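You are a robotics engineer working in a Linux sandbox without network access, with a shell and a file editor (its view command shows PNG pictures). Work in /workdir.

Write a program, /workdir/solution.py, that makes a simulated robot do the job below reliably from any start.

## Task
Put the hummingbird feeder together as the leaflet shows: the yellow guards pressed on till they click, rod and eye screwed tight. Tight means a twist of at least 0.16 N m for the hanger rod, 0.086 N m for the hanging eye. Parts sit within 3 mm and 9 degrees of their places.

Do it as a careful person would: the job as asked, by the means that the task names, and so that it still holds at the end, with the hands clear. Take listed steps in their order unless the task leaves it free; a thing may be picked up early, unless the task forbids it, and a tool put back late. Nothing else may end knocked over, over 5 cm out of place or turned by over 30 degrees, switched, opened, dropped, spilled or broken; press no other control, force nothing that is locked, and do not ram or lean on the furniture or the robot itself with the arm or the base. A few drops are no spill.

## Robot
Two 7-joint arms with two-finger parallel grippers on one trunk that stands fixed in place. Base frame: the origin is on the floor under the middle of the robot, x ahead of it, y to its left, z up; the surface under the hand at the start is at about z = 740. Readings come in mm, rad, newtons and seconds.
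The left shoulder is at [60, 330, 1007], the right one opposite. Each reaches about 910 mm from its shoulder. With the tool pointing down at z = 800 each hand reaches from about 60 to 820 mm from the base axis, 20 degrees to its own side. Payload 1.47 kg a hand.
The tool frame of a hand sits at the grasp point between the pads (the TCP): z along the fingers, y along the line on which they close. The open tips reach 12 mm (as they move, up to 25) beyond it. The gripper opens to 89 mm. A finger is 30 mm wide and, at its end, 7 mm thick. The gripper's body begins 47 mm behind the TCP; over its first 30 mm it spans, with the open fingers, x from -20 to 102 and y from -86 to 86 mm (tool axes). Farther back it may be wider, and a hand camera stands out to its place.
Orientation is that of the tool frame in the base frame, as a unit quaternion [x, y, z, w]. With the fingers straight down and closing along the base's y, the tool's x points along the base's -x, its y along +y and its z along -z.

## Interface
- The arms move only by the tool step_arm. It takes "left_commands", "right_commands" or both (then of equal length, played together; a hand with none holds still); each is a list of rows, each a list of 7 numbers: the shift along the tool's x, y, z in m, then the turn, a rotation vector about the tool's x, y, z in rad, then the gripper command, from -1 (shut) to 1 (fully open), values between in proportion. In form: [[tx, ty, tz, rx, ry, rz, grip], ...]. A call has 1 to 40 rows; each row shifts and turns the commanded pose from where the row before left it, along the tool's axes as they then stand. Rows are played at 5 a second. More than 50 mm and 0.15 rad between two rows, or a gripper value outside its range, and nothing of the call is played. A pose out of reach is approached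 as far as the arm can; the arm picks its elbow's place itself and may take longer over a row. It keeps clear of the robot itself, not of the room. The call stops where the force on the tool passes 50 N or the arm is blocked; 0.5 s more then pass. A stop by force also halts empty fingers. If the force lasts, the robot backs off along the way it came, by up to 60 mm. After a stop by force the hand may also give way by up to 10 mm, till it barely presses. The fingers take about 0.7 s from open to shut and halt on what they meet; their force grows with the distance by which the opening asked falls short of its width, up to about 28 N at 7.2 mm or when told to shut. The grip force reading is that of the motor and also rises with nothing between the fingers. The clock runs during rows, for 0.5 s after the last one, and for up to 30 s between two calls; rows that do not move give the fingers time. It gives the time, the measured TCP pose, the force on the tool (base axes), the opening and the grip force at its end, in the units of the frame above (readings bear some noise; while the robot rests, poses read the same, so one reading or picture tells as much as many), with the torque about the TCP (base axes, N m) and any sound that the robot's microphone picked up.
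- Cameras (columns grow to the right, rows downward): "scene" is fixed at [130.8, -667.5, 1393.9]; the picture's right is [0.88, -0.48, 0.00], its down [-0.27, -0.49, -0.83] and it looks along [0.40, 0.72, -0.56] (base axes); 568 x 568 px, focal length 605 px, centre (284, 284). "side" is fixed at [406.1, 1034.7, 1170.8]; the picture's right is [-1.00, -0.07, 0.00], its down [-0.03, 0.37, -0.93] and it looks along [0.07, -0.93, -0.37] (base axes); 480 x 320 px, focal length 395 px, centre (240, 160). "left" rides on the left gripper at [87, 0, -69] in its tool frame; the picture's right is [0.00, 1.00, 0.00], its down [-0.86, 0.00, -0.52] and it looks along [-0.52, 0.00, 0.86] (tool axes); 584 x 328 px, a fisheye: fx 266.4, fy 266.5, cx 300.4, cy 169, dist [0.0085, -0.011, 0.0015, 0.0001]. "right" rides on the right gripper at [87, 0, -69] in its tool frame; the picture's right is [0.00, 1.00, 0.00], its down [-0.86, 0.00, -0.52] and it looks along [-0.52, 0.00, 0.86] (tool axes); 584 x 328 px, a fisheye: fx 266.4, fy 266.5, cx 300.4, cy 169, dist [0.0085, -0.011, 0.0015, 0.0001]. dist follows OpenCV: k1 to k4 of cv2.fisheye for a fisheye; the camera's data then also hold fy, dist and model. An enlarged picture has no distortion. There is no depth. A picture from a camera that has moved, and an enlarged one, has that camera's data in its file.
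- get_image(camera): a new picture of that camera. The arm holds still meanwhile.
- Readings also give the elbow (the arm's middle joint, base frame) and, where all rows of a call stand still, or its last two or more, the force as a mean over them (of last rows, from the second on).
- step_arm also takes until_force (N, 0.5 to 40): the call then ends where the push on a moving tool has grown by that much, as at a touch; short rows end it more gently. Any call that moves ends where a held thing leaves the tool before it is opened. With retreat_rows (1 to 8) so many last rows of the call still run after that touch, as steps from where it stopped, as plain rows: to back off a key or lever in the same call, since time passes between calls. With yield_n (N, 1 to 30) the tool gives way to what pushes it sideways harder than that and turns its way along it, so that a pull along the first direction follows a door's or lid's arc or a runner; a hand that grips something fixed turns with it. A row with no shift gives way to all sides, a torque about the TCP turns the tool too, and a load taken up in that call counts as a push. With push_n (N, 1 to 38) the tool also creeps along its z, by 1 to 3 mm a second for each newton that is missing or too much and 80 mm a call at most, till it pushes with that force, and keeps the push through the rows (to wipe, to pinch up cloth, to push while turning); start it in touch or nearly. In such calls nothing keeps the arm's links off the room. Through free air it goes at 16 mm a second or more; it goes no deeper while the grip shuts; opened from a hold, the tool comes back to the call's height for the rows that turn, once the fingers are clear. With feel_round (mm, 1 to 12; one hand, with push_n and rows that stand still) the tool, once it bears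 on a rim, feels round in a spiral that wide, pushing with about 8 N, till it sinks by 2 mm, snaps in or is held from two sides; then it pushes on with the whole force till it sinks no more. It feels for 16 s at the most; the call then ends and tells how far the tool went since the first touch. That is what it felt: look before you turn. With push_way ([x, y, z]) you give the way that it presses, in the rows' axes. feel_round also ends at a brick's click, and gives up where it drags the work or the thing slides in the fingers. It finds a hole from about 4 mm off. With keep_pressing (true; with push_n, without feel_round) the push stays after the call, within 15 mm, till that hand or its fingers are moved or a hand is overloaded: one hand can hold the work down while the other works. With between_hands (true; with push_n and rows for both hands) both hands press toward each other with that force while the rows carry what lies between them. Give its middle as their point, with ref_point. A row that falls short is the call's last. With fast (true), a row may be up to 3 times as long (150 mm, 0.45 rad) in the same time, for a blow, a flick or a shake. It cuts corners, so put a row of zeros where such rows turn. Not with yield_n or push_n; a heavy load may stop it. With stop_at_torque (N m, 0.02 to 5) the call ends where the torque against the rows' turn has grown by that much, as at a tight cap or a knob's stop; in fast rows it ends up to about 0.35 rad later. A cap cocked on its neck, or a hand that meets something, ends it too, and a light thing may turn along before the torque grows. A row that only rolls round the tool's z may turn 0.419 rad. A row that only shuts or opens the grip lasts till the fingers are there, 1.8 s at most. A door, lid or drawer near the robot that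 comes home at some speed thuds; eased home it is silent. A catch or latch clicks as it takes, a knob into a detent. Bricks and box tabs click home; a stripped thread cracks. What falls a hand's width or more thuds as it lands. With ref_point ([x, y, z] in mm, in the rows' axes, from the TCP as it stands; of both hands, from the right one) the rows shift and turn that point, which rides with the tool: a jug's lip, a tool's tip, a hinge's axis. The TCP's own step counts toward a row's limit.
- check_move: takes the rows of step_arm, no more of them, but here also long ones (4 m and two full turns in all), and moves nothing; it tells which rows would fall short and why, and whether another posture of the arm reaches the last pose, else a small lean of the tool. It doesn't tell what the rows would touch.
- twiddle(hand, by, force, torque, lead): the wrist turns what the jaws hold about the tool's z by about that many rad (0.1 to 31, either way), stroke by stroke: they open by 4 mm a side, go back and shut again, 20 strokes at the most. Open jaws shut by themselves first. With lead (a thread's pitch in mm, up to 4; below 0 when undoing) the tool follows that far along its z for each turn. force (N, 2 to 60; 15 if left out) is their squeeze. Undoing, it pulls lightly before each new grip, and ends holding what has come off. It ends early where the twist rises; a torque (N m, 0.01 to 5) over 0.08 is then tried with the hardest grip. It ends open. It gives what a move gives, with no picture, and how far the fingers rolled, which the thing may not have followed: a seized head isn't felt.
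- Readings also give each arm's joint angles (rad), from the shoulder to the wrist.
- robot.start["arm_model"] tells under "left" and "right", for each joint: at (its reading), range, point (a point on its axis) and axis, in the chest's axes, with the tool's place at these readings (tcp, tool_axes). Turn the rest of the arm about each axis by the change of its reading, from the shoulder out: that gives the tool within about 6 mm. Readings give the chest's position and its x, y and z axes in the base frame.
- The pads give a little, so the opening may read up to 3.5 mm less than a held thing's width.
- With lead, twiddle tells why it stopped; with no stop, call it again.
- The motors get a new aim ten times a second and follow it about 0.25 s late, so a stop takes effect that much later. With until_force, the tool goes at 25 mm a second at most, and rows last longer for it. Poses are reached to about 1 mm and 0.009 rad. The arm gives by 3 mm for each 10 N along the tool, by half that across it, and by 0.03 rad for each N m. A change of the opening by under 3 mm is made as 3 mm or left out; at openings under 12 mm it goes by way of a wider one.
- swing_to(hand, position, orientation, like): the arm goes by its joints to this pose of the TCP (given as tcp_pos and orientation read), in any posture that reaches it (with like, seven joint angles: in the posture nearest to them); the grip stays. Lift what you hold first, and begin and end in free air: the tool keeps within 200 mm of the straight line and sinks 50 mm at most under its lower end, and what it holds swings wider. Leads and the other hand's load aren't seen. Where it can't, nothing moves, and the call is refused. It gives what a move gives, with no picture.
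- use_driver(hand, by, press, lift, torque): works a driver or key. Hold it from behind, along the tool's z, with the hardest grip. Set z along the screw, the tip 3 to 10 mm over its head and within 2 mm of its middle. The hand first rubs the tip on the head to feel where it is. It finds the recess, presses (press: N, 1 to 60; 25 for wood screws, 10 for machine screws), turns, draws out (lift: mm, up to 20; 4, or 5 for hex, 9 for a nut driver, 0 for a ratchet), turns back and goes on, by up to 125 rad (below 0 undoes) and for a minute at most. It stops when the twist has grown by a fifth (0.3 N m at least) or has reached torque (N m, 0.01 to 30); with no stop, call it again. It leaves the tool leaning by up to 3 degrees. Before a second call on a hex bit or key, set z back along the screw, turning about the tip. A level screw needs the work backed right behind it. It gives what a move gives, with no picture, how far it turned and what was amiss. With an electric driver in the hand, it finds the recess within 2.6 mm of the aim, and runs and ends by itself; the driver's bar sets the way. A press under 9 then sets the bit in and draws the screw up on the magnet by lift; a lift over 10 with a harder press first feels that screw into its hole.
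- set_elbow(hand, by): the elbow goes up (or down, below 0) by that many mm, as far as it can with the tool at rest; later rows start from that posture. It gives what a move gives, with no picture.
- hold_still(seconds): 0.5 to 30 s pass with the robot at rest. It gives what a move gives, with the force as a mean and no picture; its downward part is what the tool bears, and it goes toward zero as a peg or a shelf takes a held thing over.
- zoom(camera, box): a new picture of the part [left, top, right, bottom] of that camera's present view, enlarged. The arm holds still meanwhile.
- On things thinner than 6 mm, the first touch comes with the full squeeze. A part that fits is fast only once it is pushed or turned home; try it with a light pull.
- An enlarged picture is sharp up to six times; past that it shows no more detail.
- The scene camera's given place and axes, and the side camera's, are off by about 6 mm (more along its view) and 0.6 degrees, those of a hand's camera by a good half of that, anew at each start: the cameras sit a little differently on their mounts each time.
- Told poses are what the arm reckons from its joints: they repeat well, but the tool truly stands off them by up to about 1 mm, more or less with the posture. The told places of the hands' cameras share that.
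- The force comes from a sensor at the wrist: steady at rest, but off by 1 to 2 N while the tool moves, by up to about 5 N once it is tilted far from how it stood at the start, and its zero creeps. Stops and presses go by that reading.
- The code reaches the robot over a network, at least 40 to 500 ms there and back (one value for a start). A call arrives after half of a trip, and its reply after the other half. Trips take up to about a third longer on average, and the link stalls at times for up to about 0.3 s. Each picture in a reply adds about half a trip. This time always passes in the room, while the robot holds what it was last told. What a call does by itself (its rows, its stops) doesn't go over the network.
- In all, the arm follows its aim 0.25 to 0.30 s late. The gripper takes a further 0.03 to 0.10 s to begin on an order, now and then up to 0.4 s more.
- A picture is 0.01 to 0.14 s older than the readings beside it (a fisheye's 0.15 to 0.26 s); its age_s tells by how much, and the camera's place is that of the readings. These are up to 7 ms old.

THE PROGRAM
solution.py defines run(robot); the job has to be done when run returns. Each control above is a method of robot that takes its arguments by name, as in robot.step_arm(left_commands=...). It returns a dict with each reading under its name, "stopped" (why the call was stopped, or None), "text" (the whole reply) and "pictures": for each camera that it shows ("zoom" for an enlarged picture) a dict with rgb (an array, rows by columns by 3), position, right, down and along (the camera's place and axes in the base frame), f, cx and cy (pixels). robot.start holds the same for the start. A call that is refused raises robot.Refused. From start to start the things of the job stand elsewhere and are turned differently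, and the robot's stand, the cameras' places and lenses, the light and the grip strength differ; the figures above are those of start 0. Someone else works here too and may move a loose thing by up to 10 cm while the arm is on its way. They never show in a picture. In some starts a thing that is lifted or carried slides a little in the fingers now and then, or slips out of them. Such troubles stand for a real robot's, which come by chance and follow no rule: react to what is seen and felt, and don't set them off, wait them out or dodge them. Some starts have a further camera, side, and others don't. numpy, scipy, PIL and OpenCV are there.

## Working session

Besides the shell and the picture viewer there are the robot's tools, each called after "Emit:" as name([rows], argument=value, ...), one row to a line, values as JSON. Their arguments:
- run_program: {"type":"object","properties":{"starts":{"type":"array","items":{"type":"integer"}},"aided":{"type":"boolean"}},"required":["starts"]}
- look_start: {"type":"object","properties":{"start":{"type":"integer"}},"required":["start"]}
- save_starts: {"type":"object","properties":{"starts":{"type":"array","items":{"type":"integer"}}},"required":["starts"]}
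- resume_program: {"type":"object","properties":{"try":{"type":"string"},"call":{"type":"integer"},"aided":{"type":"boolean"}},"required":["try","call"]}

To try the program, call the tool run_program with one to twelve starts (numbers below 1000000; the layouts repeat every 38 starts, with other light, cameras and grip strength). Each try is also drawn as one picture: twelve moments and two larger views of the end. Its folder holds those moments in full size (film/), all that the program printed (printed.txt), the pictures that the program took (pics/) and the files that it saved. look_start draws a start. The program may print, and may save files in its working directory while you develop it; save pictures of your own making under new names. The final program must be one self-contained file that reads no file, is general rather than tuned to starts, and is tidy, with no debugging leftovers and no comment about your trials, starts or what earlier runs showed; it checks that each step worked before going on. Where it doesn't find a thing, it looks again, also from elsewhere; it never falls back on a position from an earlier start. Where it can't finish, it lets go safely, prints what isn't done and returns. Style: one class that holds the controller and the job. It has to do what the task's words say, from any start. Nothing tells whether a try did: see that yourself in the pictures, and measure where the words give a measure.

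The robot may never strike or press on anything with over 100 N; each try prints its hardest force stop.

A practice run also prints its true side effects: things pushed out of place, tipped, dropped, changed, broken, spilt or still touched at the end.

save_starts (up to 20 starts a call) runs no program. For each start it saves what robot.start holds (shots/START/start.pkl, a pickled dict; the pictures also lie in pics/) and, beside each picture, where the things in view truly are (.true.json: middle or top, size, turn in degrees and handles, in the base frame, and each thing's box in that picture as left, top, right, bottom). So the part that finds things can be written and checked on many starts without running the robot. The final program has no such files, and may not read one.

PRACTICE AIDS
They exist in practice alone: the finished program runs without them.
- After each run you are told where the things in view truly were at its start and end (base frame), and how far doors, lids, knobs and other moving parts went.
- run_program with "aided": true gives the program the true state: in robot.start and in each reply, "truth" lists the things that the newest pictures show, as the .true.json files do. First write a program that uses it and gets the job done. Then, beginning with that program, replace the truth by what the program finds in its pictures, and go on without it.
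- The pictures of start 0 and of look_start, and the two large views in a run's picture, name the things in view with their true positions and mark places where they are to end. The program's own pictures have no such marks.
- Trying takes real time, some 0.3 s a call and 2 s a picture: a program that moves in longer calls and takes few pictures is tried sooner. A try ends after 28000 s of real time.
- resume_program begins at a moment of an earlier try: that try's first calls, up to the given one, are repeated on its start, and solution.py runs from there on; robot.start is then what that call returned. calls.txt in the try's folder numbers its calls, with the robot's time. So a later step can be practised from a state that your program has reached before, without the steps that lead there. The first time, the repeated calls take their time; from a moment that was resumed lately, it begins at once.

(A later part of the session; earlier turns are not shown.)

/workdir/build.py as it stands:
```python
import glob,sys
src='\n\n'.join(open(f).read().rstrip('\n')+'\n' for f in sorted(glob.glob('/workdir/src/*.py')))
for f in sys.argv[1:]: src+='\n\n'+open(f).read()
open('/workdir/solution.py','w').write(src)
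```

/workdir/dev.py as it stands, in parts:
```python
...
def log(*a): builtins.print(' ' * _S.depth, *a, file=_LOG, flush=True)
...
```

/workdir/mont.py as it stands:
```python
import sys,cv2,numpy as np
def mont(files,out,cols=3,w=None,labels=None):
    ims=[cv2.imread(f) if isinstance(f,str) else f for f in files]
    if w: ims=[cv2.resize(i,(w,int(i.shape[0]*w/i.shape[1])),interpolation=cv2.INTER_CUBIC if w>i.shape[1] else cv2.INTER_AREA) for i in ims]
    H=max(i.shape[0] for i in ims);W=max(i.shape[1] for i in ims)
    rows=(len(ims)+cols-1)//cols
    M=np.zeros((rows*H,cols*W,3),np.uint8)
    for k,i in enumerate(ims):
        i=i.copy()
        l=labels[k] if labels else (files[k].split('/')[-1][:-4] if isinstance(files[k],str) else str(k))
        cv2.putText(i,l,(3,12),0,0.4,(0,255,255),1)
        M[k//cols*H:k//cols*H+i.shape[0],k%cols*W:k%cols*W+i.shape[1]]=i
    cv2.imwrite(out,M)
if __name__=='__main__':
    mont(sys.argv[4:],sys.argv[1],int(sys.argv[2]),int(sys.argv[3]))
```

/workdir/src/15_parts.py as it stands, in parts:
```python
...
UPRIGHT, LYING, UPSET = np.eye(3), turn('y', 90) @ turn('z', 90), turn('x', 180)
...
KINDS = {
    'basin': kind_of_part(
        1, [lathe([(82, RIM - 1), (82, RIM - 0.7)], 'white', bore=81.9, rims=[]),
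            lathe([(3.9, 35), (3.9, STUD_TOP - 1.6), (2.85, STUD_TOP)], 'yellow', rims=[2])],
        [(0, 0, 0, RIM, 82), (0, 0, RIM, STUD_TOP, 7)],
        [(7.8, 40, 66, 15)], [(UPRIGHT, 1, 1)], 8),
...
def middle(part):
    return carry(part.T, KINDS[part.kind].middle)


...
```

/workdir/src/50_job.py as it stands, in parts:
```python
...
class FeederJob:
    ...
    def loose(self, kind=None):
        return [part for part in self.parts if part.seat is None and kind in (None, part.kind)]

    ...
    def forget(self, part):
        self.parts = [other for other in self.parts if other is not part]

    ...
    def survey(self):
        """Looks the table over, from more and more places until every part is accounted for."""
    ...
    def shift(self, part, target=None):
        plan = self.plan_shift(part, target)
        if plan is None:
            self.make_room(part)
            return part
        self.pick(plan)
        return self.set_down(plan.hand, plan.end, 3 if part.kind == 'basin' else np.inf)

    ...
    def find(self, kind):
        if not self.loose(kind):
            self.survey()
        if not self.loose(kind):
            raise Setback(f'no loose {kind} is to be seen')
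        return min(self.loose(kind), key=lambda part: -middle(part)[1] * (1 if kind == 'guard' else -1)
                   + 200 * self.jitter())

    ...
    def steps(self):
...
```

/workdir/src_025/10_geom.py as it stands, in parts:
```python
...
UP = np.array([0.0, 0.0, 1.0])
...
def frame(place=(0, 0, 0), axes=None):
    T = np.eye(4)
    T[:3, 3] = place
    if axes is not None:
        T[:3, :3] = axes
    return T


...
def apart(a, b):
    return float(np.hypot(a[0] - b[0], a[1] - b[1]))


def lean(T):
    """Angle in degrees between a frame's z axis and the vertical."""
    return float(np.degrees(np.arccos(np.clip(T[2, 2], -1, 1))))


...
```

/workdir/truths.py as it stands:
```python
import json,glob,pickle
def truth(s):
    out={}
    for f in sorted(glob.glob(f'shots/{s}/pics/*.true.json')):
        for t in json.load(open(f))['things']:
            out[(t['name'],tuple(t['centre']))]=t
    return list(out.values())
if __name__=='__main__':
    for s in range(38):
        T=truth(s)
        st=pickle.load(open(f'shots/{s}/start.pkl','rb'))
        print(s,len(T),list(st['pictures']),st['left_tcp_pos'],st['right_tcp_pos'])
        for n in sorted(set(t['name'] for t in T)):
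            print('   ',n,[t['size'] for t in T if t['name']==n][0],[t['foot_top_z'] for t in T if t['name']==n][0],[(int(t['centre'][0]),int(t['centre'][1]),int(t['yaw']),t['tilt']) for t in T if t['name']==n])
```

View /workdir/v/a.png

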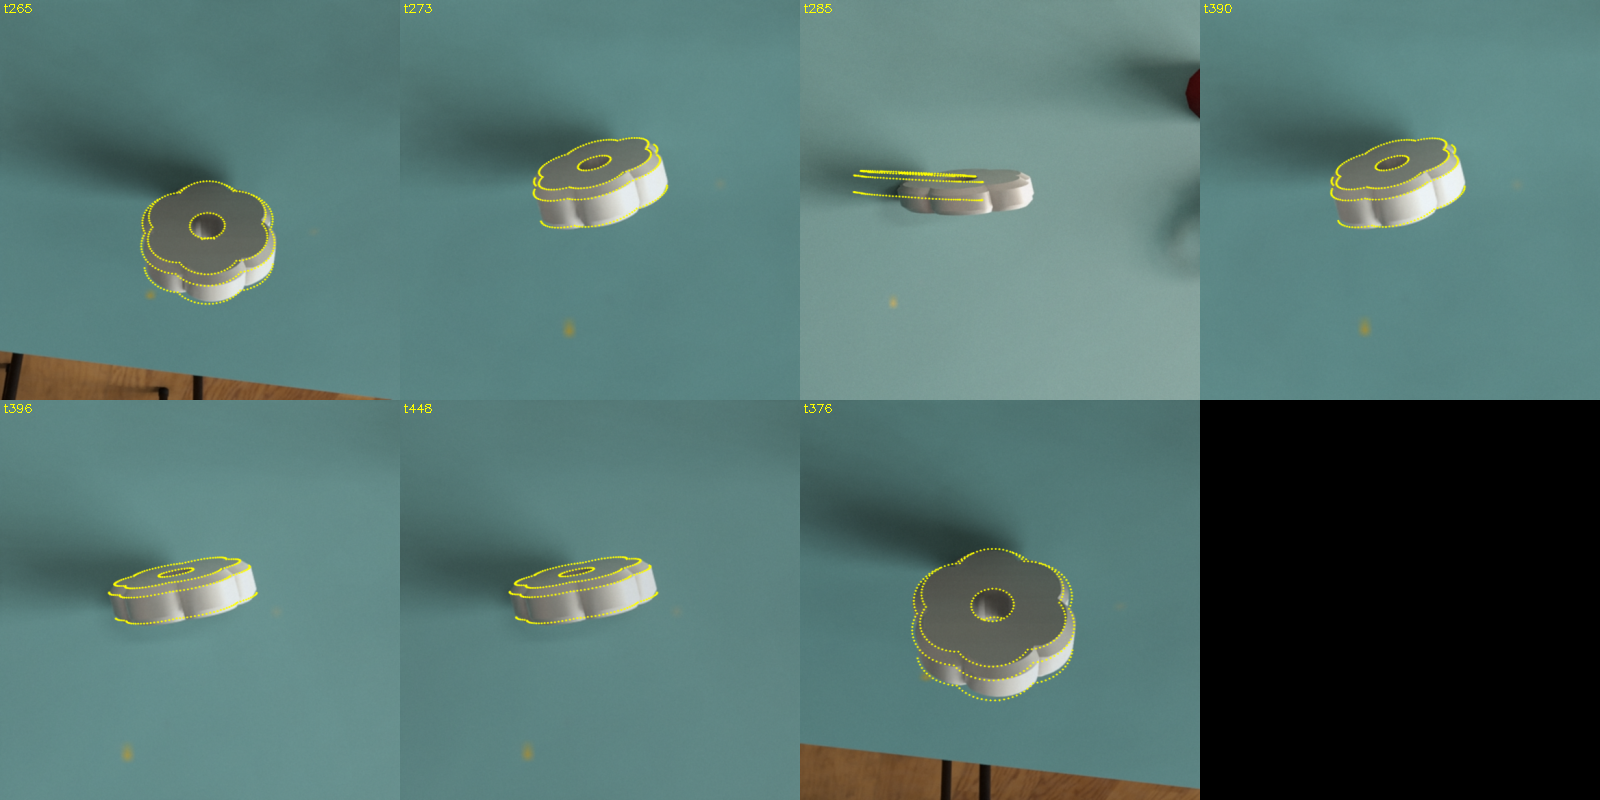

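```bash
cd /workdir; cat mk.sh; cat > /tmp/opt3.py <<'E'
STOP=99;LIMIT=1500
def hook(j):
    base=list(j.steps())[:6]
    def eye():
        for _ in range(4):
            p=j.find('eye')
            if lean(p.T)<2: return
            j.shift(p)
    def turn_over(kind):
        p=j.find(kind); j.check_side=lambda *a: None
        try:
            p.T=p.T@frame(2*UP*KINDS[kind].middle[2],UPSET)
            p=j.shift(p)
            log('TRUE lying',p.T[:3,3],lean(p.T))
            p.T=p.T@frame(2*UP*KINDS[kind].middle[2],UPSET)
            loc=j.locate
            def fake(view,part,span):
                F=frame(2*UP*KINDS[kind].middle[2],UPSET); q=Record(**{**vars(part),'T':part.T@F}); return loc(view,q,span)@F
            j.locate=fake
            try: p=j.shift(p)
            finally: del j.locate
            log('TRUE upset?',p.T[:3,3],lean(p.T)); j.it=middle(p)
        finally: del j.check_side
        j.forget(p); j.survey()
    def right(kind):
        for _ in range(4):
            p=min(j.loose(kind),key=lambda p:apart(middle(p),j.it))
            log('NOW',p.T[:3,3],lean(p.T))
            if lean(p.T)<2 and getattr(j,'seen',0): return
            j.seen=1
            j.it=middle(j.shift(p))
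    j.steps=lambda: base+[('eye',eye),('over',turn_over,'flower'),('right',right,'flower')]
E
(timeout 500 python3 mock.py 3 11 14 18 2>&1 | tail -8); python3 build.py dev.py /tmp/opt3.py
```

```text
#!/bin/bash
# usage: mk.sh 'python statements'
cd /workdir; echo "$1" > /tmp/opt.py; python3 build.py dev.py /tmp/opt.py; python3 -m py_compile solution.py && echo built
3 mat [ 392. -528.] [818. 342.] site [522.  32.] t97 n50 p13 cpu6 reach619 leaf25 perch(0>0 c6) perch(0>0 c7) basin(0>0 c2) flower(15>15 c9) [' line 430, in check_side\n    top, underside = (refine(view, model.solids, [T], 4, freedom(T))[1]\n    ^^^^^^^^^^^^^^\n  File "/workdir/src/50_job.py", line 430, in <genexpr>\n    top, underside = (refine(view, model.solids, [T], 4, freedom(T))[1]\n                      ~~~~~~^^^^^^^^^^^^^^^^^^^^^^^^^^^^^^^^^^^^^^^^\n  File "/workdir/src/30_find.py", line 59, in refine\n    T = edge_search(view, solids, frames, span, normal=normal)[0][1]\n        ~~~~~~~~~~~^^^^^^^^^^^^^^^^^^^^^^^^^^^^^^^^^^^^^^^^^^^\n  File "/workdir/src/20_cam.py", line 139, in edge_search\n    scale = view.f / np.linalg.norm(frames[0][:3, 3] - view.T[:3, 3])\n            ^^^^^^\nAttributeError: \'NoneType\' object has no attribute \'f\'\n']
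11 mat [ 447. -505.] [874. 361.] site [527.  65.] t30 n15 p3 cpu3 reach503 leaf99 perch(0>0 c6) guard(0>0 c6) [' line 430, in check_side\n    top, underside = (refine(view, model.solids, [T], 4, freedom(T))[1]\n    ^^^^^^^^^^^^^^\n  File "/workdir/src/50_job.py", line 430, in <genexpr>\n    top, underside = (refine(view, model.solids, [T], 4, freedom(T))[1]\n                      ~~~~~~^^^^^^^^^^^^^^^^^^^^^^^^^^^^^^^^^^^^^^^^\n  File "/workdir/src/30_find.py", line 59, in refine\n    T = edge_search(view, solids, frames, span, normal=normal)[0][1]\n        ~~~~~~~~~~~^^^^^^^^^^^^^^^^^^^^^^^^^^^^^^^^^^^^^^^^^^^\n  File "/workdir/src/20_cam.py", line 139, in edge_search\n    scale = view.f / np.linalg.norm(frames[0][:3, 3] - view.T[:3, 3])\n            ^^^^^^\nAttributeError: \'NoneType\' object has no attribute \'f\'\n']
14 mat [ 351. -503.] [773. 359.] site [541.   7.] t78 n41 p11 cpu5 reach597 leaf43 perch(0>0 c5) basin(0>0 c2) [' line 430, in check_side\n    top, underside = (refine(view, model.solids, [T], 4, freedom(T))[1]\n    ^^^^^^^^^^^^^^\n  File "/workdir/src/50_job.py", line 430, in <genexpr>\n    top, underside = (refine(view, model.solids, [T], 4, freedom(T))[1]\n                      ~~~~~~^^^^^^^^^^^^^^^^^^^^^^^^^^^^^^^^^^^^^^^^\n  File "/workdir/src/30_find.py", line 59, in refine\n    T = edge_search(view, solids, frames, span, normal=normal)[0][1]\n        ~~~~~~~~~~~^^^^^^^^^^^^^^^^^^^^^^^^^^^^^^^^^^^^^^^^^^^\n  File "/workdir/src/20_cam.py", line 139, in edge_search\n    scale = view.f / np.linalg.norm(frames[0][:3, 3] - view.T[:3, 3])\n            ^^^^^^\nAttributeError: \'NoneType\' object has no attribute \'f\'\n']
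18 mat [ 296. -458.] [720. 407.] site [546.   2.] t77 n40 p11 cpu4 reach562 leaf63 perch(0>0 c5) basin(0>0 c2) [' line 430, in check_side\n    top, underside = (refine(view, model.solids, [T], 4, freedom(T))[1]\n    ^^^^^^^^^^^^^^\n  File "/workdir/src/50_job.py", line 430, in <genexpr>\n    top, underside = (refine(view, model.solids, [T], 4, freedom(T))[1]\n                      ~~~~~~^^^^^^^^^^^^^^^^^^^^^^^^^^^^^^^^^^^^^^^^\n  File "/workdir/src/30_find.py", line 59, in refine\n    T = edge_search(view, solids, frames, span, normal=normal)[0][1]\n        ~~~~~~~~~~~^^^^^^^^^^^^^^^^^^^^^^^^^^^^^^^^^^^^^^^^^^^\n  File "/workdir/src/20_cam.py", line 139, in edge_search\n    scale = view.f / np.linalg.norm(frames[0][:3, 3] - view.T[:3, 3])\n            ^^^^^^\nAttributeError: \'NoneType\' object has no attribute \'f\'\n']
```

```bash
cd /workdir; grep -n "def locate" mock.py; sed -i '0,/    def locate(/s//    def check_side(self, *a): pass\n    def locate(/' mock.py; grep -n -A1 "check_side" mock.py; (timeout 500 python3 mock.py 3 11 14 18 2>&1 | tail -8 | cut -c1-300)
```

```text
44:    def locate(s,v,p,span): return p.T
45:    def locate_feeder(s,h,p,r,*a,**k): s.zoom(h,p,r)
46:    def locate_load(s,h,lifted): s.pics+=1
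44:    def check_side(self, *a): pass
45-    def locate(s,v,p,span): return p.T
The feeder is put together.
3 mat [ 392. -528.] [818. 342.] site [522.  32.] t896 n454 p130 cpu11 reach619 leaf25 perch(0>0 c6) perch(0>0 c7) basin(0>0 c2) flower(15>15 c9) tight11 eye(54>-18 c16) 
The feeder is put together.
11 mat [ 447. -505.] [874. 361.] site [527.  65.] t901 n451 p130 cpu13 reach633 leaf14 perch(0>0 c6) guard(0>0 c6) eye(54>-18 c16) basin(15>15 c6) flower(30>30 c14) tight12 
The feeder is put together.
14 mat [ 351. -503.] [773. 359.] site [541.   7.] t867 n436 p126 cpu10 reach618 leaf-0 perch(0>0 c5) basin(0>0 c2) tight11 eye(54>-18 c16) 
The feeder is put together.
18 mat [ 296. -458.] [720. 407.] site [546.   2.] t864 n433 p126 cpu10 reach610 leaf9 perch(0>0 c5) basin(0>0 c2) tight11 eye(54>-18 c16) 
```

Emit:
run_program(starts=[125,128,132], aided=true)

```text
start 125: the program ran to its end; ended at 5 s after 2 calls; force stops 0; side effects: none; picture: runs/026_start125/film.png
truly, at the start (base frame, mm): feeder basin middle [760.0, -75.0, 780.0], turned 77.0 degrees; feeder cover middle [676.0, 298.0, 758.0], turned 4.0 degrees; port flower middle [699.0, -226.0, 751.0], turned 80.0 degrees; feeder perch middle [525.0, 316.0, 753.0], turned 123.0 degrees; port flower middle [647.0, -464.0, 751.0], turned -119.0 degrees; feeder perch middle [604.0, -60.0, 753.0], turned -57.0 degrees; port flower middle [523.0, -163.0, 751.0], turned 111.0 degrees; feeder perch middle [462.0, -44.0, 753.0], turned -177.0 degrees; port flower middle [848.0, -229.0, 751.0], turned -139.0 degrees; feeder perch middle [506.0, 244.0, 753.0], turned 9.0 degrees; ant moat middle [736.0, -358.0, 758.0], turned -71.0 degrees; bee guard middle [540.0, -18.0, 753.0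], turned -107.0 degrees; bee guard middle [457.0, -208.0, 753.0], turned 34.0 degrees; bee guard middle [732.0, -500.0, 753.0], turned -176.0 degrees; bee guard middle [542.0, -331.0, 753.0], turned 78.0 degrees; hanger rod middle [580.0, -360.0, 810.0], turned 0.0 degrees
truly, at the end (base frame, mm): feeder basin middle [760.0, -75.0, 780.0], turned 77.0 degrees; feeder cover middle [676.0, 298.0, 758.0], turned 4.0 degrees; port flower middle [699.0, -226.0, 751.0], turned 80.0 degrees; feeder perch middle [525.0, 316.0, 753.0], turned 123.0 degrees; port flower middle [647.0, -464.0, 751.0], turned -119.0 degrees; feeder perch middle [604.0, -60.0, 753.0], turned -57.0 degrees; port flower middle [523.0, -163.0, 751.0], turned 111.0 degrees; feeder perch middle [462.0, -44.0, 753.0], turned -177.0 degrees; port flower middle [848.0, -229.0, 751.0], turned -139.0 degrees; feeder perch middle [506.0, 244.0, 753.0], turned 9.0 degrees; ant moat middle [736.0, -358.0, 758.0], turned -71.0 degrees; bee guard middle [540.0, -18.0, 753.0], turned -107.0 degrees; bee guard middle [457.0, -208.0, 753.0], turned 34.0 degrees; bee guard middle [732.0, -500.0, 753.0], turned -176.0 degrees; bee guard middle [542.0, -331.0, 753.0], turned 78.0 degrees; hanger rod middle [580.0, -360.0, 810.0], turned 0.0 degrees
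~~~~~~~^^^^^^^^^^^^^^^^^^^^^^^^^^^^^^^^^^^^^^^^^^^^^^^^^^^^^^^^^^^^^^^^^^^^^^^^^^^^^^^^^^^^^^^^^^^^^^^^^^^^^^^^^^^^^^^^^^^^^^^^^^^^^^^^
AttributeError: Can't get local object 'hook.<locals>.<lambda>'

start 128: the program ran to its end; ended at 6 s after 2 calls; force stops 0; side effects: none; picture: runs/026_start128/film.png
truly, at the start (base frame, mm): feeder basin middle [660.0, -53.0, 780.0], turned 28.0 degrees; feeder cover middle [639.0, 220.0, 758.0], turned 134.0 degrees; port flower middle [425.0, -439.0, 751.0], turned -96.0 degrees; feeder perch middle [367.0, 164.0, 753.0], turned 16.0 degrees; port flower middle [745.0, -248.0, 751.0], turned -21.0 degrees; feeder perch middle [363.0, 244.0, 753.0], turned -63.0 degrees; port flower middle [516.0, -432.0, 751.0], turned 34.0 degrees; feeder perch middle [456.0, 46.0, 753.0], turned 90.0 degrees; port flower middle [722.0, -365.0, 751.0], turned 14.0 degrees; feeder perch middle [544.0, -237.0, 753.0], turned -26.0 degrees; ant moat middle [456.0, -124.0, 758.0], turned 67.0 degrees; bee guard middle [365.0, -43.0, 753.0], turned 142.0 degrees; bee guard middle [611.0, -439.0, 753.0], turned 60.0 degrees; bee guard middle [608.0, -478.0, 753.0], turned -113.0 degrees; bee guard middle [582.0, -292.0, 753.0], turned -33.0 degrees; hanger rod middle [480.0, -360.0, 810.0], turned 0.0 degrees
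truly, at the end (base frame, mm): feeder basin middle [660.0, -53.0, 780.0], turned 28.0 degrees; feeder cover middle [639.0, 220.0, 758.0], turned 134.0 degrees; port flower middle [425.0, -439.0, 751.0], turned -96.0 degrees; feeder perch middle [367.0, 164.0, 753.0], turned 16.0 degrees; port flower middle [745.0, -248.0, 751.0], turned -21.0 degrees; feeder perch middle [363.0, 244.0, 753.0], turned -63.0 degrees; port flower middle [516.0, -432.0, 751.0], turned 34.0 degrees; feeder perch middle [456.0, 46.0, 753.0], turned 90.0 degrees; port flower middle [722.0, -365.0, 751.0], turned 14.0 degrees; feeder perch middle [544.0, -237.0, 753.0], turned -26.0 degrees; ant moat middle [456.0, -124.0, 758.0], turned 67.0 degrees; bee guard middle [365.0, -43.0, 753.0], turned 142.0 degrees; bee guard middle [611.0, -439.0, 753.0], turned 60.0 degrees; bee guard middle [608.0, -478.0, 753.0], turned -113.0 degrees; bee guard middle [582.0, -292.0, 753.0], turned -33.0 degrees; hanger rod middle [480.0, -360.0, 810.0], turned 0.0 degrees
~~~~~~~^^^^^^^^^^^^^^^^^^^^^^^^^^^^^^^^^^^^^^^^^^^^^^^^^^^^^^^^^^^^^^^^^^^^^^^^^^^^^^^^^^^^^^^^^^^^^^^^^^^^^^^^^^^^^^^^^^^^^^^^^^^^^^^^
AttributeError: Can't get local object 'hook.<locals>.<lambda>'

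start 132: the program ran to its end; ended at 6 s after 2 calls; force stops 0; side effects: none; picture: runs/026_start132/film.png
truly, at the start (base frame, mm): feeder basin middle [555.0, -20.0, 780.0], turned -90.0 degrees; feeder cover middle [575.0, 221.0, 758.0], turned -152.0 degrees; port flower middle [533.0, -397.0, 751.0], turned 33.0 degrees; feeder perch middle [478.0, 406.0, 753.0], turned 39.0 degrees; port flower middle [659.0, -376.0, 751.0], turned 30.0 degrees; feeder perch middle [365.0, 395.0, 753.0], turned 134.0 degrees; port flower middle [599.0, -349.0, 751.0], turned 71.0 degrees; feeder perch middle [422.0, -10.0, 753.0], turned 31.0 degrees; port flower middle [689.0, -243.0, 751.0], turned 116.0 degrees; feeder perch middle [682.0, -67.0, 753.0], turned 140.0 degrees; ant moat middle [378.0, -94.0, 758.0], turned -116.0 degrees; bee guard middle [403.0, -200.0, 753.0], turned 165.0 degrees; bee guard middle [498.0, -197.0, 753.0], turned 177.0 degrees; bee guard middle [443.0, -354.0, 753.0], turned 138.0 degrees; bee guard middle [352.0, -229.0, 753.0], turned -116.0 degrees; hanger rod middle [430.0, -310.0, 810.0], turned 0.0 degrees
truly, at the end (base frame, mm): feeder basin middle [555.0, -20.0, 780.0], turned -90.0 degrees; feeder cover middle [575.0, 221.0, 758.0], turned -152.0 degrees; port flower middle [533.0, -397.0, 751.0], turned 33.0 degrees; feeder perch middle [478.0, 406.0, 753.0], turned 39.0 degrees; port flower middle [659.0, -376.0, 751.0], turned 30.0 degrees; feeder perch middle [365.0, 395.0, 753.0], turned 134.0 degrees; port flower middle [599.0, -349.0, 751.0], turned 71.0 degrees; feeder perch middle [422.0, -10.0, 753.0], turned 31.0 degrees; port flower middle [689.0, -243.0, 751.0], turned 116.0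 degrees; feeder perch middle [682.0, -67.0, 753.0], turned 140.0 degrees; ant moat middle [378.0, -94.0, 758.0], turned -116.0 degrees; bee guard middle [403.0, -200.0, 753.0], turned 165.0 degrees; bee guard middle [498.0, -197.0, 753.0], turned 177.0 degrees; bee guard middle [443.0, -354.0, 753.0], turned 138.0 degrees; bee guard middle [352.0, -229.0, 753.0], turned -116.0 degrees; hanger rod middle [430.0, -310.0, 810.0], turned 0.0 degrees
~~~~~~~^^^^^^^^^^^^^^^^^^^^^^^^^^^^^^^^^^^^^^^^^^^^^^^^^^^^^^^^^^^^^^^^^^^^^^^^^^^^^^^^^^^^^^^^^^^^^^^^^^^^^^^^^^^^^^^^^^^^^^^^^^^^^^^^
AttributeError: Can't get local object 'hook.<locals>.<lambda>'
```

```bash
cd /workdir; sed -i "s/    j.steps=lambda: base/    FeederJob.steps=lambda _: base/" /tmp/opt3.py; python3 build.py dev.py /tmp/opt3.py
```

```text
(no output)
```

Emit:
run_program(starts=[125,132], aided=true)

```text
start 125: the program ran to its end; ended at 598 s after 397 calls; force stops 0; side effects: none; picture: runs/027_start125/film.png
truly, at the start (base frame, mm): feeder basin middle [760.0, -75.0, 780.0], turned 77.0 degrees; feeder cover middle [676.0, 298.0, 758.0], turned 4.0 degrees; port flower middle [699.0, -226.0, 751.0], turned 80.0 degrees; feeder perch middle [525.0, 316.0, 753.0], turned 123.0 degrees; port flower middle [647.0, -464.0, 751.0], turned -119.0 degrees; feeder perch middle [604.0, -60.0, 753.0], turned -57.0 degrees; port flower middle [523.0, -163.0, 751.0], turned 111.0 degrees; feeder perch middle [462.0, -44.0, 753.0], turned -177.0 degrees; port flower middle [848.0, -229.0, 751.0], turned -139.0 degrees; feeder perch middle [506.0, 244.0, 753.0], turned 9.0 degrees; ant moat middle [736.0, -358.0, 758.0], turned -71.0 degrees; bee guard middle [540.0,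 -18.0, 753.0], turned -107.0 degrees; bee guard middle [457.0, -208.0, 753.0], turned 34.0 degrees; bee guard middle [732.0, -500.0, 753.0], turned -176.0 degrees; bee guard middle [542.0, -331.0, 753.0], turned 78.0 degrees; hanger rod middle [580.0, -360.0, 810.0], turned 0.0 degrees
truly, at the end (base frame, mm): 
[49] Setback: the perch is not where it was.
[157] Setback: the flower is not where it was set down.
[219] Setback: the flower is not where it was set down.
[287] Setback: the flower is not where it was set down.
[394] The feeder is put together.

start 132: the program ran to its end; ended at 487 s after 247 calls; force stops 0; side effects: none; picture: runs/027_start132/film.png
truly, at the start (base frame, mm): feeder basin middle [555.0, -20.0, 780.0], turned -90.0 degrees; feeder cover middle [575.0, 221.0, 758.0], turned -152.0 degrees; port flower middle [533.0, -397.0, 751.0], turned 33.0 degrees; feeder perch middle [478.0, 406.0, 753.0], turned 39.0 degrees; port flower middle [659.0, -376.0, 751.0], turned 30.0 degrees; feeder perch middle [365.0, 395.0, 753.0], turned 134.0 degrees; port flower middle [599.0, -349.0, 751.0], turned 71.0 degrees; feeder perch middle [422.0, -10.0, 753.0], turned 31.0 degrees; port flower middle [689.0, -243.0, 751.0], turned 116.0 degrees; feeder perch middle [682.0, -67.0, 753.0], turned 140.0 degrees; ant moat middle [378.0, -94.0, 758.0], turned -116.0 degrees; bee guard middle [403.0, -200.0, 753.0], turned 165.0 degrees; bee guard middle [498.0, -197.0, 753.0], turned 177.0 degrees; bee guard middle [443.0, -354.0, 753.0], turned 138.0 degrees; bee guard middle [352.0, -229.0, 753.0], turned -116.0 degrees; hanger rod middle [430.0, -310.0, 810.0], turned 0.0 degrees
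truly, at the end (base frame, mm): feeder basin middle [555.0, -20.0, 780.0], turned -90.0 degrees; feeder cover middle [575.0, 221.0, 758.0], turned -152.0 degrees; port flower middle [512.0, -401.0, 751.0], turned 115.0 degrees; feeder perch middle [478.0, 406.0, 753.0], turned 39.0 degrees; port flower middle [659.0, -376.0, 751.0], turned 30.0 degrees; feeder perch middle [365.0, 395.0, 753.0], turned 134.0 degrees; port flower middle [599.0, -349.0, 751.0], turned 71.0 degrees; feeder perch middle [422.0, -10.0, 753.0], turned 31.0 degrees; port flower middle [689.0, -243.0, 751.0], turned 116.0 degrees; feeder perch middle [682.0, -67.0, 753.0], turned 140.0 degrees; ant moat middle [378.0, -94.0, 758.0], turned -116.0 degrees; bee guard middle [403.0, -200.0, 753.0], turned 165.0 degrees; bee guard middle [498.0, -197.0, 753.0], turned 177.0 degrees; bee guard middle [443.0, -354.0, 753.0], turned 138.0 degrees; bee guard middle [352.0, -229.0, 753.0], turned -116.0 degrees; hanger rod middle [430.0, -310.0, 810.0], turned 0.0 degrees
[196] Setback: the flower slipped out of the fingers.
[220] Setback: the flower is not where it was set down.
[244] The feeder is put together.
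```

```bash
cd /workdir; for s in 132 125; do echo == $s; awk '/==== step 7/{f=1} f' runs/027_start$s/log.txt | grep -v "^ *[0-9]* [LR] t" | grep -v "> scan\|> let_go\|> survey\|> recover\|nothing\|q 0.0\| swing " | cut -c1-175 | head -75; done
```

```text
== 132
 ==== step 7 eye () call 109 cpu 31 real 294
 > shift eye@[ 336. -309.   11.]
  > pick plan(right eye cost 27.2 yaw -32 pitch -15 h1 -> [ 558. -233.   27.] yaw -36 pitch 57)
   115 fit eye [ 334.97 -307.46   10.58] d [-1.07  1.85  0.01] yaw 57.9 (-0.4) lean 89.9 share 0.93 
  > set_down right . inf
   124 identify ['eye'] True -> eye [ 567.5  -238.68    0.11] yaw 47 lean 0 q 0.66 
 ==== step 8 turn_over ('flower',) call 124 cpu 34 real 347
 > shift flower@[ 533. -396.    9.]
  > pick plan(right flower cost 15.2 yaw 3 pitch 54 h0 -> [ 531. -321.   32.] yaw -42 pitch -30)
   128 fit flower [ 534.85 -397.43    9.4 ] d [ 1.71 -1.22  0.  ] yaw 3.0 (+0.4) lean 180.0 share 0.93 flower [533.0, -397.0] y33.0 t0 z[ 0. 10.]
  > set_down right . inf
   137 identify ['flower'] True -> flower [ 513.56 -304.8    18.01] yaw -73 lean 90 q 0.60 flower [517.0, -309.0] y48.0 t90 z[-6. 41.]
 TRUE lying [ 513.56 -304.8    18.01] 89.87851499381377
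 > shift flower@[ 521. -311.   18.]
  > pick plan(right flower cost 15.7 yaw 138 pitch 0 h0 -> [ 515. -317.   25.] yaw 93 pitch 66)
   140 fit flower [ 514.13 -306.23   18.03] d [ 0.57 -1.42  0.01] yaw 179.2 (-107.4) lean 90.1 share 0.59 flower [517.0, -309.0] y48.0 t90 z[-6. 41.]
  > set_down right . inf
   149 identify ['flower'] True -> flower [ 514.63 -307.68    9.4 ] yaw 36 lean 180 q 0.56 flower [515.0, -309.0] y65.0 t180 z[ 0. 10.]
   149 identify ['flower'] True -> flower [ 514.63 -307.68    9.4 ] yaw 36 lean 180 q 0.57 flower [515.0, -309.0] y65.0 t180 z[ 0. 10.]
 TRUE upset? [ 514.63 -307.68    9.4 ] 180.0
   156 identify ['flower'] True -> flower [ 515.35 -307.95    9.4 ] yaw 36 lean 180 q 0.56 flower [515.0, -309.0] y65.0 t180 z[ 0. 10.]
   156 identify ['flower'] True -> flower [ 515.35 -307.94    9.4 ] yaw 36 lean 180 q 0.55 flower [515.0, -309.0] y65.0 t180 z[ 0. 10.]
 ==== step 9 right ('flower',) call 160 cpu 38 real 464
 NOW [ 515.35 -307.94    9.4 ] 180.0
 > shift flower@[ 515. -308.    9.]
  > pick plan(right flower cost 15.0 yaw 96 pitch 54 h0 -> [ 531. -321.   32.] yaw -42 pitch -30)
   165 fit flower [ 514.43 -306.9     9.4 ] d [-0.92  1.04  0.  ] yaw 35.6 (-0.2) lean 180.0 share 0.92 flower [515.0, -309.0] y65.0 t180 z[ 0. 10.]
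   165 fit flower [ 514.42 -306.82    0.  ] d [-0.01  0.08  0.  ] yaw 35.9 (+0.3) lean 0.0 share 0.59 flower [515.0, -309.0] y65.0 t180 z[ 0. 10.]
   165 fit flower [ 514.43 -306.9     9.4 ] d [ 0. -0.  0.] yaw 35.6 (-0.0) lean 180.0 share 0.92 flower [515.0, -309.0] y65.0 t180 z[ 0. 10.]
  > set_down right . inf
   174 identify ['flower'] True -> flower [ 514.57 -305.24   18.  ] yaw 66 lean 90 q 0.38 flower [518.0, -310.0] y-132.0 t90 z[-6. 41.]
 NOW [ 514.57 -305.24   18.  ] 90.03048518462963
 > shift flower@[ 515. -305.   18.]
  > pick plan(right flower cost 14.1 yaw -43 pitch -30 h0 -> [ 516. -319.   31.] yaw 93 pitch 36)
   179 fit flower [ 514.65 -305.33   18.02] d [ 0.08 -0.09  0.02] yaw 5.8 (-60.2) lean 89.9 share 0.55 flower [518.0, -310.0] y-132.0 t90 z[-6. 41.]
  > set_down right . inf
   188 identify ['flower'] True -> flower [ 515.95 -305.27    9.4 ] yaw 38 lean 180 q 0.69 flower [517.0, -308.0] y68.0 t180 z[ 0. 10.]
   188 identify ['flower'] True -> flower [ 515.95 -305.27    9.4 ] yaw 38 lean 180 q 0.69 flower [517.0, -308.0] y68.0 t180 z[ 0. 10.]
 NOW [ 515.95 -305.27    9.4 ] 180.0
 > shift flower@[ 516. -305.    9.]
  > pick plan(right flower cost 15.1 yaw 98 pitch 54 h0 -> [ 531. -321.   32.] yaw -42 pitch -30)
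   191 fit flower [ 516.03 -305.42    9.4 ] d [ 0.08 -0.15 -0.  ] yaw 38.0 (+0.3) lean 180.0 share 0.87 flower [517.0, -308.0] y68.0 t180 z[ 0. 10.]
   191 fit flower [ 516.02 -305.36    0.  ] d [-0.01  0.06  0.  ] yaw 38.0 (+0.0) lean 0.0 share 0.56 flower [517.0, -308.0] y68.0 t180 z[ 0. 10.]
   191 fit flower [ 516.03 -305.42    9.4 ] d [ 0.  0. -0.] yaw 38.0 (+0.0) lean 180.0 share 0.87 flower [517.0, -308.0] y68.0 t180 z[ 0. 10.]
  > set_down right . inf
 PRINT Setback: the flower slipped out of the fingers. 
    201 identify ['flower'] True -> flower [ 505.29 -309.95    9.4 ] yaw 51 lean 180 q 0.56 flower [505.0, -311.0] y22.0 t180 z[ 0. 10.]
    201 identify ['flower'] True -> flower [ 505.29 -309.95    9.4 ] yaw 51 lean 180 q 0.56 flower [505.0, -311.0] y22.0 t180 z[ 0. 10.]
 NOW [ 505.29 -309.95    9.4 ] 180.0
 > shift flower@[ 505. -310.    9.]
  > pick plan(right flower cost 16.0 yaw 111 pitch 54 h0 -> [ 531. -321.   30.] yaw -42 pitch -30)
   211 fit flower [ 503.8  -308.18    9.4 ] d [-1.49  1.77  0.  ] yaw 52.1 (+1.2) lean 180.0 share 0.88 flower [505.0, -311.0] y22.0 t180 z[ 0. 10.]
   211 fit flower [ 503.78 -308.1     0.  ] d [-0.03  0.08  0.  ] yaw 52.2 (+0.2) lean 0.0 share 0.54 flower [505.0, -311.0] y22.0 t180 z[ 0. 10.]
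   211 fit flower [ 503.8  -308.18    9.4 ] d [0. 0. 0.] yaw 52.2 (+0.1) lean 180.0 share 0.89 flower [505.0, -311.0] y22.0 t180 z[ 0. 10.]
  > set_down right . inf
   220 identify ['flower'] True -> flower [ 516.81 -313.49   16.88] yaw -135 lean 90 q 0.23 flower [515.0, -312.0] y-132.0 t90 z[-3. 38.]
 PRINT Setback: the flower is not where it was set down. 
    226 identify ['flower'] True -> flower [ 518.62 -315.42   16.87] yaw -132 lean 90 q 0.48 flower [515.0, -312.0] y-132.0 t90 z[-3. 38.]
 NOW [ 518.62 -315.42   16.87] 90.15637776591944
 > shift flower@[ 519. -315.   17.]
  > pick plan(right flower cost 16.9 yaw 138 pitch -0 h0 -> [ 507. -402.   26.] yaw 37 pitch 63)
   235 fit flower [ 517.81 -313.49   16.88] d [-0.81  1.93  0.01] yaw -127.5 (+4.5) lean 90.1 share 0.47 flower [515.0, -312.0] y-132.0 t90 z[-3. 38.]
  > set_down right . inf
   244 identify ['flower'] True -> flower [ 513.47 -397.88    0.  ] yaw 25 lean 0 q 0.74 flower [512.0, -401.0] y115.0 t0 z[ 0. 10.]
 NOW [ 513.47 -397.88    0.  ] 0.0
 PRINT The feeder is put together. 
 ==== end call 247 cpu 45 real 686
== 125
 ==== step 7 eye () call 128 cpu 29 real 286
 > shift eye@[555. 116.  11.]
  > pick plan(left eye cost 14.9 yaw -45 pitch 54 h1 -> [557. 117.  30.] yaw -23 pitch -18)
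   133 fit eye [552.98 116.06  10.54] d [-1.97  0.23  0.  ] yaw -134.8 (+0.3) lean 89.9 share 0.87 
  > set_down left . inf
   142 identify ['eye'] True -> eye [553.68 119.57   0.11] yaw 73 lean 0 q 0.44 
 ==== step 8 turn_over ('flower',) call 142 cpu 30 real 323
 > shift flower@[ 647. -464.    9.]
  > pick plan(right flower cost 15.4 yaw 31 pitch 54 h0 -> [ 616. -249.   32.] yaw 52 pitch -30)
   148 fit flower [ 647.51 -463.83    9.4 ] d [ 0.58  0.12 -0.  ] yaw 30.7 (-0.0) lean 180.0 share 0.82 flower [647.0, -464.0] y-119.0 t0 z[ 0. 10.]
  > set_down right . inf
   157 identify ['flower'] True -> flower [ 607.84 -261.32   18.02] yaw 160 lean 90 q 0.19 flower [604.0, -265.0] y-38.0 t90 z[-7. 42.]
 PRINT Setback: the flower is not where it was set down. 
    164 identify ['flower'] True -> flower [ 614.65 -265.72   18.  ] yaw 49 lean 90 q 0.13 flower [604.0, -265.0] y-38.0 t90 z[-7. 42.]
    172 identify ['flower'] True -> flower [ 607.33 -263.08   18.01] yaw 80 lean 90 q 0.29 flower [604.0, -265.0] y-38.0 t90 z[-7. 42.]
    177 identify ['flower'] True -> flower [ 601.21 -265.81   18.02] yaw 42 lean 90 q 0.20 flower [604.0, -265.0] y-38.0 t90 z[-7. 42.]
    181 identify ['flower'] True -> flower [ 601.85 -267.15   16.88] yaw 138 lean 90 q 0.27 flower [604.0, -265.0] y-38.0 t90 z[-7. 42.]
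    183 identify ['perch', 'eye'] True -> perch [495.82 241.6   -0.  ] yaw 10 lean 0 q 0.72 perch [506.0, 244.0] y9.0 t0 z[ 0. 15.]
    197 identify ['flower'] True -> flower [ 601.96 -269.13   18.  ] yaw -143 lean 90 q 0.28 flower [604.0, -265.0] y-38.0 t90 z[-7. 42.]
 > shift flower@[ 849. -230.    9.]
  > pick plan(right flower cost 16.6 yaw 11 pitch 54 h0 -> [ 598. -215.   30.] yaw 100 pitch -30)
   210 fit flower [ 848.7  -229.02    9.4 ] d [ 0.06  0.64 -0.  ] yaw 11.2 (+0.0) lean 180.0 share 0.87 flower [848.0, -229.0] y-139.0 t0 z[ 0. 10.]
  > set_down right . inf
 PRINT Setback: the flower is not where it was set down. 
    228 identify ['flower'] True -> flower [ 606.23 -237.01   18.  ] yaw -78 lean 90 q 0.32 flower [603.0, -233.0] y11.0 t90 z[-7. 42.] | flower [604.0, -265.0] y-38.0 t90 z[-
    229 identify ['flower'] True -> flower [ 607.68 -272.47   18.  ] yaw 136 lean 90 q 0.14 flower [604.0, -265.0] y-38.0 t90 z[-7. 42.]
    236 identify ['flower'] True -> flower [ 606.38 -263.34   16.87] yaw -45 lean 90 q 0.13 flower [604.0, -265.0] y-38.0 t90 z[-7. 42.]
    244 identify ['flower'] True -> flower [ 601.5  -266.85   16.87] yaw 135 lean 90 q 0.16 flower [604.0, -265.0] y-38.0 t90 z[-7. 42.]
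    248 identify ['flower'] True -> flower [ 601.77 -267.24   16.87] yaw 137 lean 90 q 0.24 flower [604.0, -265.0] y-38.0 t90 z[-7. 42.]
    249 identify ['perch', 'eye'] True -> perch [495.71 241.67   0.  ] yaw 10 lean 0 q 0.66 perch [506.0, 244.0] y9.0 t0 z[ 0. 15.]
    264 identify ['flower'] True -> flower [ 601.67 -269.31   18.  ] yaw -145 lean 90 q 0.27 flower [604.0, -265.0] y-38.0 t90 z[-7. 42.]
 > shift flower@[ 524. -163.    9.]
  > pick plan(right flower cost 15.9 yaw -39 pitch 54 h0 -> [ 532. -107.   32.] yaw 25 pitch -30)
    277 identify ['flower'] True -> flower [ 604.37 -260.01   18.01] yaw -142 lean 90 q 0.23 flower [604.0, -265.0] y-38.0 t90 z[-7. 42.] | flower [603.0, -233.0] y11.0 t90 z[
   278 fit flower [ 523.94 -163.32    9.4 ] d [-0.26 -0.23 -0.  ] yaw 20.9 (-0.1) lean 180.0 share 0.91 flower [523.0, -163.0] y111.0 t0 z[ 0. 10.]
  > set_down right . inf
   287 identify ['flower'] True -> flower [ 518.23 -113.23   18.03] yaw -31 lean 90 q 0.16 flower [513.0, -115.0] y116.0 t90 z[-7. 42.]
 PRINT Setback: the flower is not where it was set down. 
    293 identify ['flower'] True -> flower [ 614.38 -265.56   18.  ] yaw 49 lean 90 q 0.14 flower [604.0, -265.0] y-38.0 t90 z[-7. 42.]
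    294 identify ['flower'] True -> flower [ 510.07 -117.5    18.  ] yaw -147 lean 90 q 0.26 flower [513.0, -115.0] y116.0 t90 z[-7. 42.]
    300 identify ['flower'] True -> flower [ 517.09 -113.53   18.01] yaw 21 lean 91 q 0.31 flower [513.0, -115.0] y116.0 t90 z[-7. 42.]
    304 identify ['flower'] True -> flower [ 606.71 -263.31   16.89] yaw -45 lean 90 q 0.14 flower [604.0, -265.0] y-38.0 t90 z[-7. 42.]
    310 identify ['flower'] True -> flower [ 600.86 -265.69   18.  ] yaw 31 lean 90 q 0.19 flower [604.0, -265.0] y-38.0 t90 z[-7. 42.]
    315 identify ['flower'] True -> flower [ 601.65 -267.19   16.88] yaw 137 lean 90 q 0.27 flower [604.0, -265.0] y-38.0 t90 z[-7. 42.]
    317 identify ['perch', 'eye'] True -> perch [495.62 240.97  -0.  ] yaw 10 lean 0 q 0.70 perch [506.0, 244.0] y9.0 t0 z[ 0. 15.]
    331 identify ['flower'] True -> flower [ 601.68 -269.26   17.99] yaw -145 lean 90 q 0.26 flower [604.0, -265.0] y-38.0 t90 z[-7. 42.]
    336 identify ['flower'] True -> flower [ 602.82 -269.23   16.87] yaw 148 lean 90 q 0.30 flower [604.0, -265.0] y-38.0 t90 z[-7. 42.]
 > shift flower@[ 604. -228.   18.]
  > pick plan(right flower cost 16.9 yaw -77 pitch -15 h0 -> [ 496. -269.   26.] yaw 8 pitch 66)
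    347 identify ['flower'] True -> flower [ 601.6  -268.84   18.  ] yaw -127 lean 90 q 0.19 flower [604.0, -265.0] y-38.0 t90 z[-7. 42.]
   349 fit flower [ 603.05 -229.27   17.96] d [-1.11 -1.43 -0.01] yaw -83.8 (-6.1) lean 89.9 share 0.45 flower [603.0, -233.0] y11.0 t90 z[-7. 42.]
  > set_down right . inf
   358 identify ['flower'] True -> flower [ 512.7  -265.57    9.4 ] yaw -3 lean 180 q 0.54 flower [512.0, -266.0] y145.0 t180 z[ 0. 10.]
   358 identify ['flower'] True -> flower [ 512.67 -265.57    9.4 ] yaw -3 lean 180 q 0.55 flower [512.0, -266.0] y145.0 t180 z[ 0. 10.]
 TRUE lying [ 512.67 -265.57    9.4 ] 179.99999914622634
 > shift flower@[ 513. -266.   -0.]
  > pick plan(right flower cost 6.3 yaw 57 pitch -0 h0 -> [ 512. -267.   26.] yaw 8 pitch 0)
    362 identify ['flower'] True -> flower [ 603.98 -269.66   16.88] yaw 134 lean 90 q 0.46 flower [607.0, -266.0] y-45.0 t90 z[-8. 42.]
   363 fit flower [ 512.11 -265.63    9.4 ] d [-0.56 -0.06 -0.  ] yaw -3.7 (-0.8) lean 180.0 share 0.52 flower [512.0, -266.0] y145.0 t180 z[ 0. 10.]
  > set_down right . inf
   372 identify ['flower'] True -> flower [ 512.36 -266.34   -0.  ] yaw 9 lean 0 q 0.49 flower [512.0, -266.0] y97.0 t180 z[ 0. 10.]
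 TRUE upset? [ 512.36 -266.34   -0.  ] 8.537736462515939e-07
   376 identify ['flower'] True -> flower [ 512.83 -265.71   -0.  ] yaw 8 lean 0 q 0.56 flower [512.0, -266.0] y97.0 t180 z[ 0. 10.]
 ==== step 9 right ('flower',) call 380 cpu 60 real 809
 NOW [ 512.83 -265.71   -0.  ] 0.0
 > shift flower@[ 513. -266.   -0.]
  > pick plan(right flower cost 5.2 yaw 8 pitch 0 h0 -> [ 542. -207.   26.] yaw 14 pitch 0)
   385 fit flower [ 512.06 -266.35   -0.  ] d [-0.77 -0.64 -0.  ] yaw 6.7 (-1.3) lean 0.0 share 0.54 flower [512.0, -266.0] y97.0 t180 z[ 0. 10.]
   385 fit flower [ 512.06 -266.35   -0.  ] d [-0. -0. -0.] yaw 6.4 (-0.3) lean 0.0 share 0.53 flower [512.0, -266.0] y97.0 t180 z[ 0. 10.]
   385 fit flower [ 512.3  -266.29    9.4 ] d [ 0.23  0.06 -0.  ] yaw 6.4 (-0.3) lean 180.0 share 0.57 flower [512.0, -266.0] y97.0 t180 z[ 0. 10.]
  > set_down right . inf
   394 identify ['flower'] True -> flower [ 542.4  -208.36   -0.  ] yaw 13 lean 0 q 0.49 flower [543.0, -208.0] y104.0 t180 z[ 0. 10.]
 NOW [ 542.4  -208.36   -0.  ] 0.0
 PRINT The feeder is put together. 
 ==== end call 397 cpu 61 real 836
```

```bash
cd /workdir; cat runs/0{1,2}*/printed.txt 2>/dev/null | grep -i "slipped\|badly" | sed 's/^\[[0-9]*\] //' | sort | uniq -c; d=runs/027_start125; e=runs/027_start132; python3 mont.py v/a.png 4 400 $d/f0157_id_flower.jpg $d/f0172_id_flower.jpg $d/f0181_id_flower.jpg $d/f0287_id_flower.jpg $d/f0363_flower.jpg $d/f0385_flower.jpg $d/f0376_id_flower.jpg $e/f0165_flower.jpg $e/f0174_id_flower.jpg $e/f0179_flower.jpg $e/f0220_id_flower.jpg $e/f0235_flower.jpg
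```

```text
      1 Setback: the cover sits badly in the fingers.
      2 Setback: the cover slipped out of the fingers.
      3 Setback: the eye slipped out of the fingers.
      4 Setback: the flower slipped out of the fingers.
      2 Setback: the guard sits badly in the fingers.
      1 Setback: the guard slipped out of the fingers.
      1 Setback: the perch sits badly in the fingers.
      3 Setback: the perch slipped out of the fingers.
```

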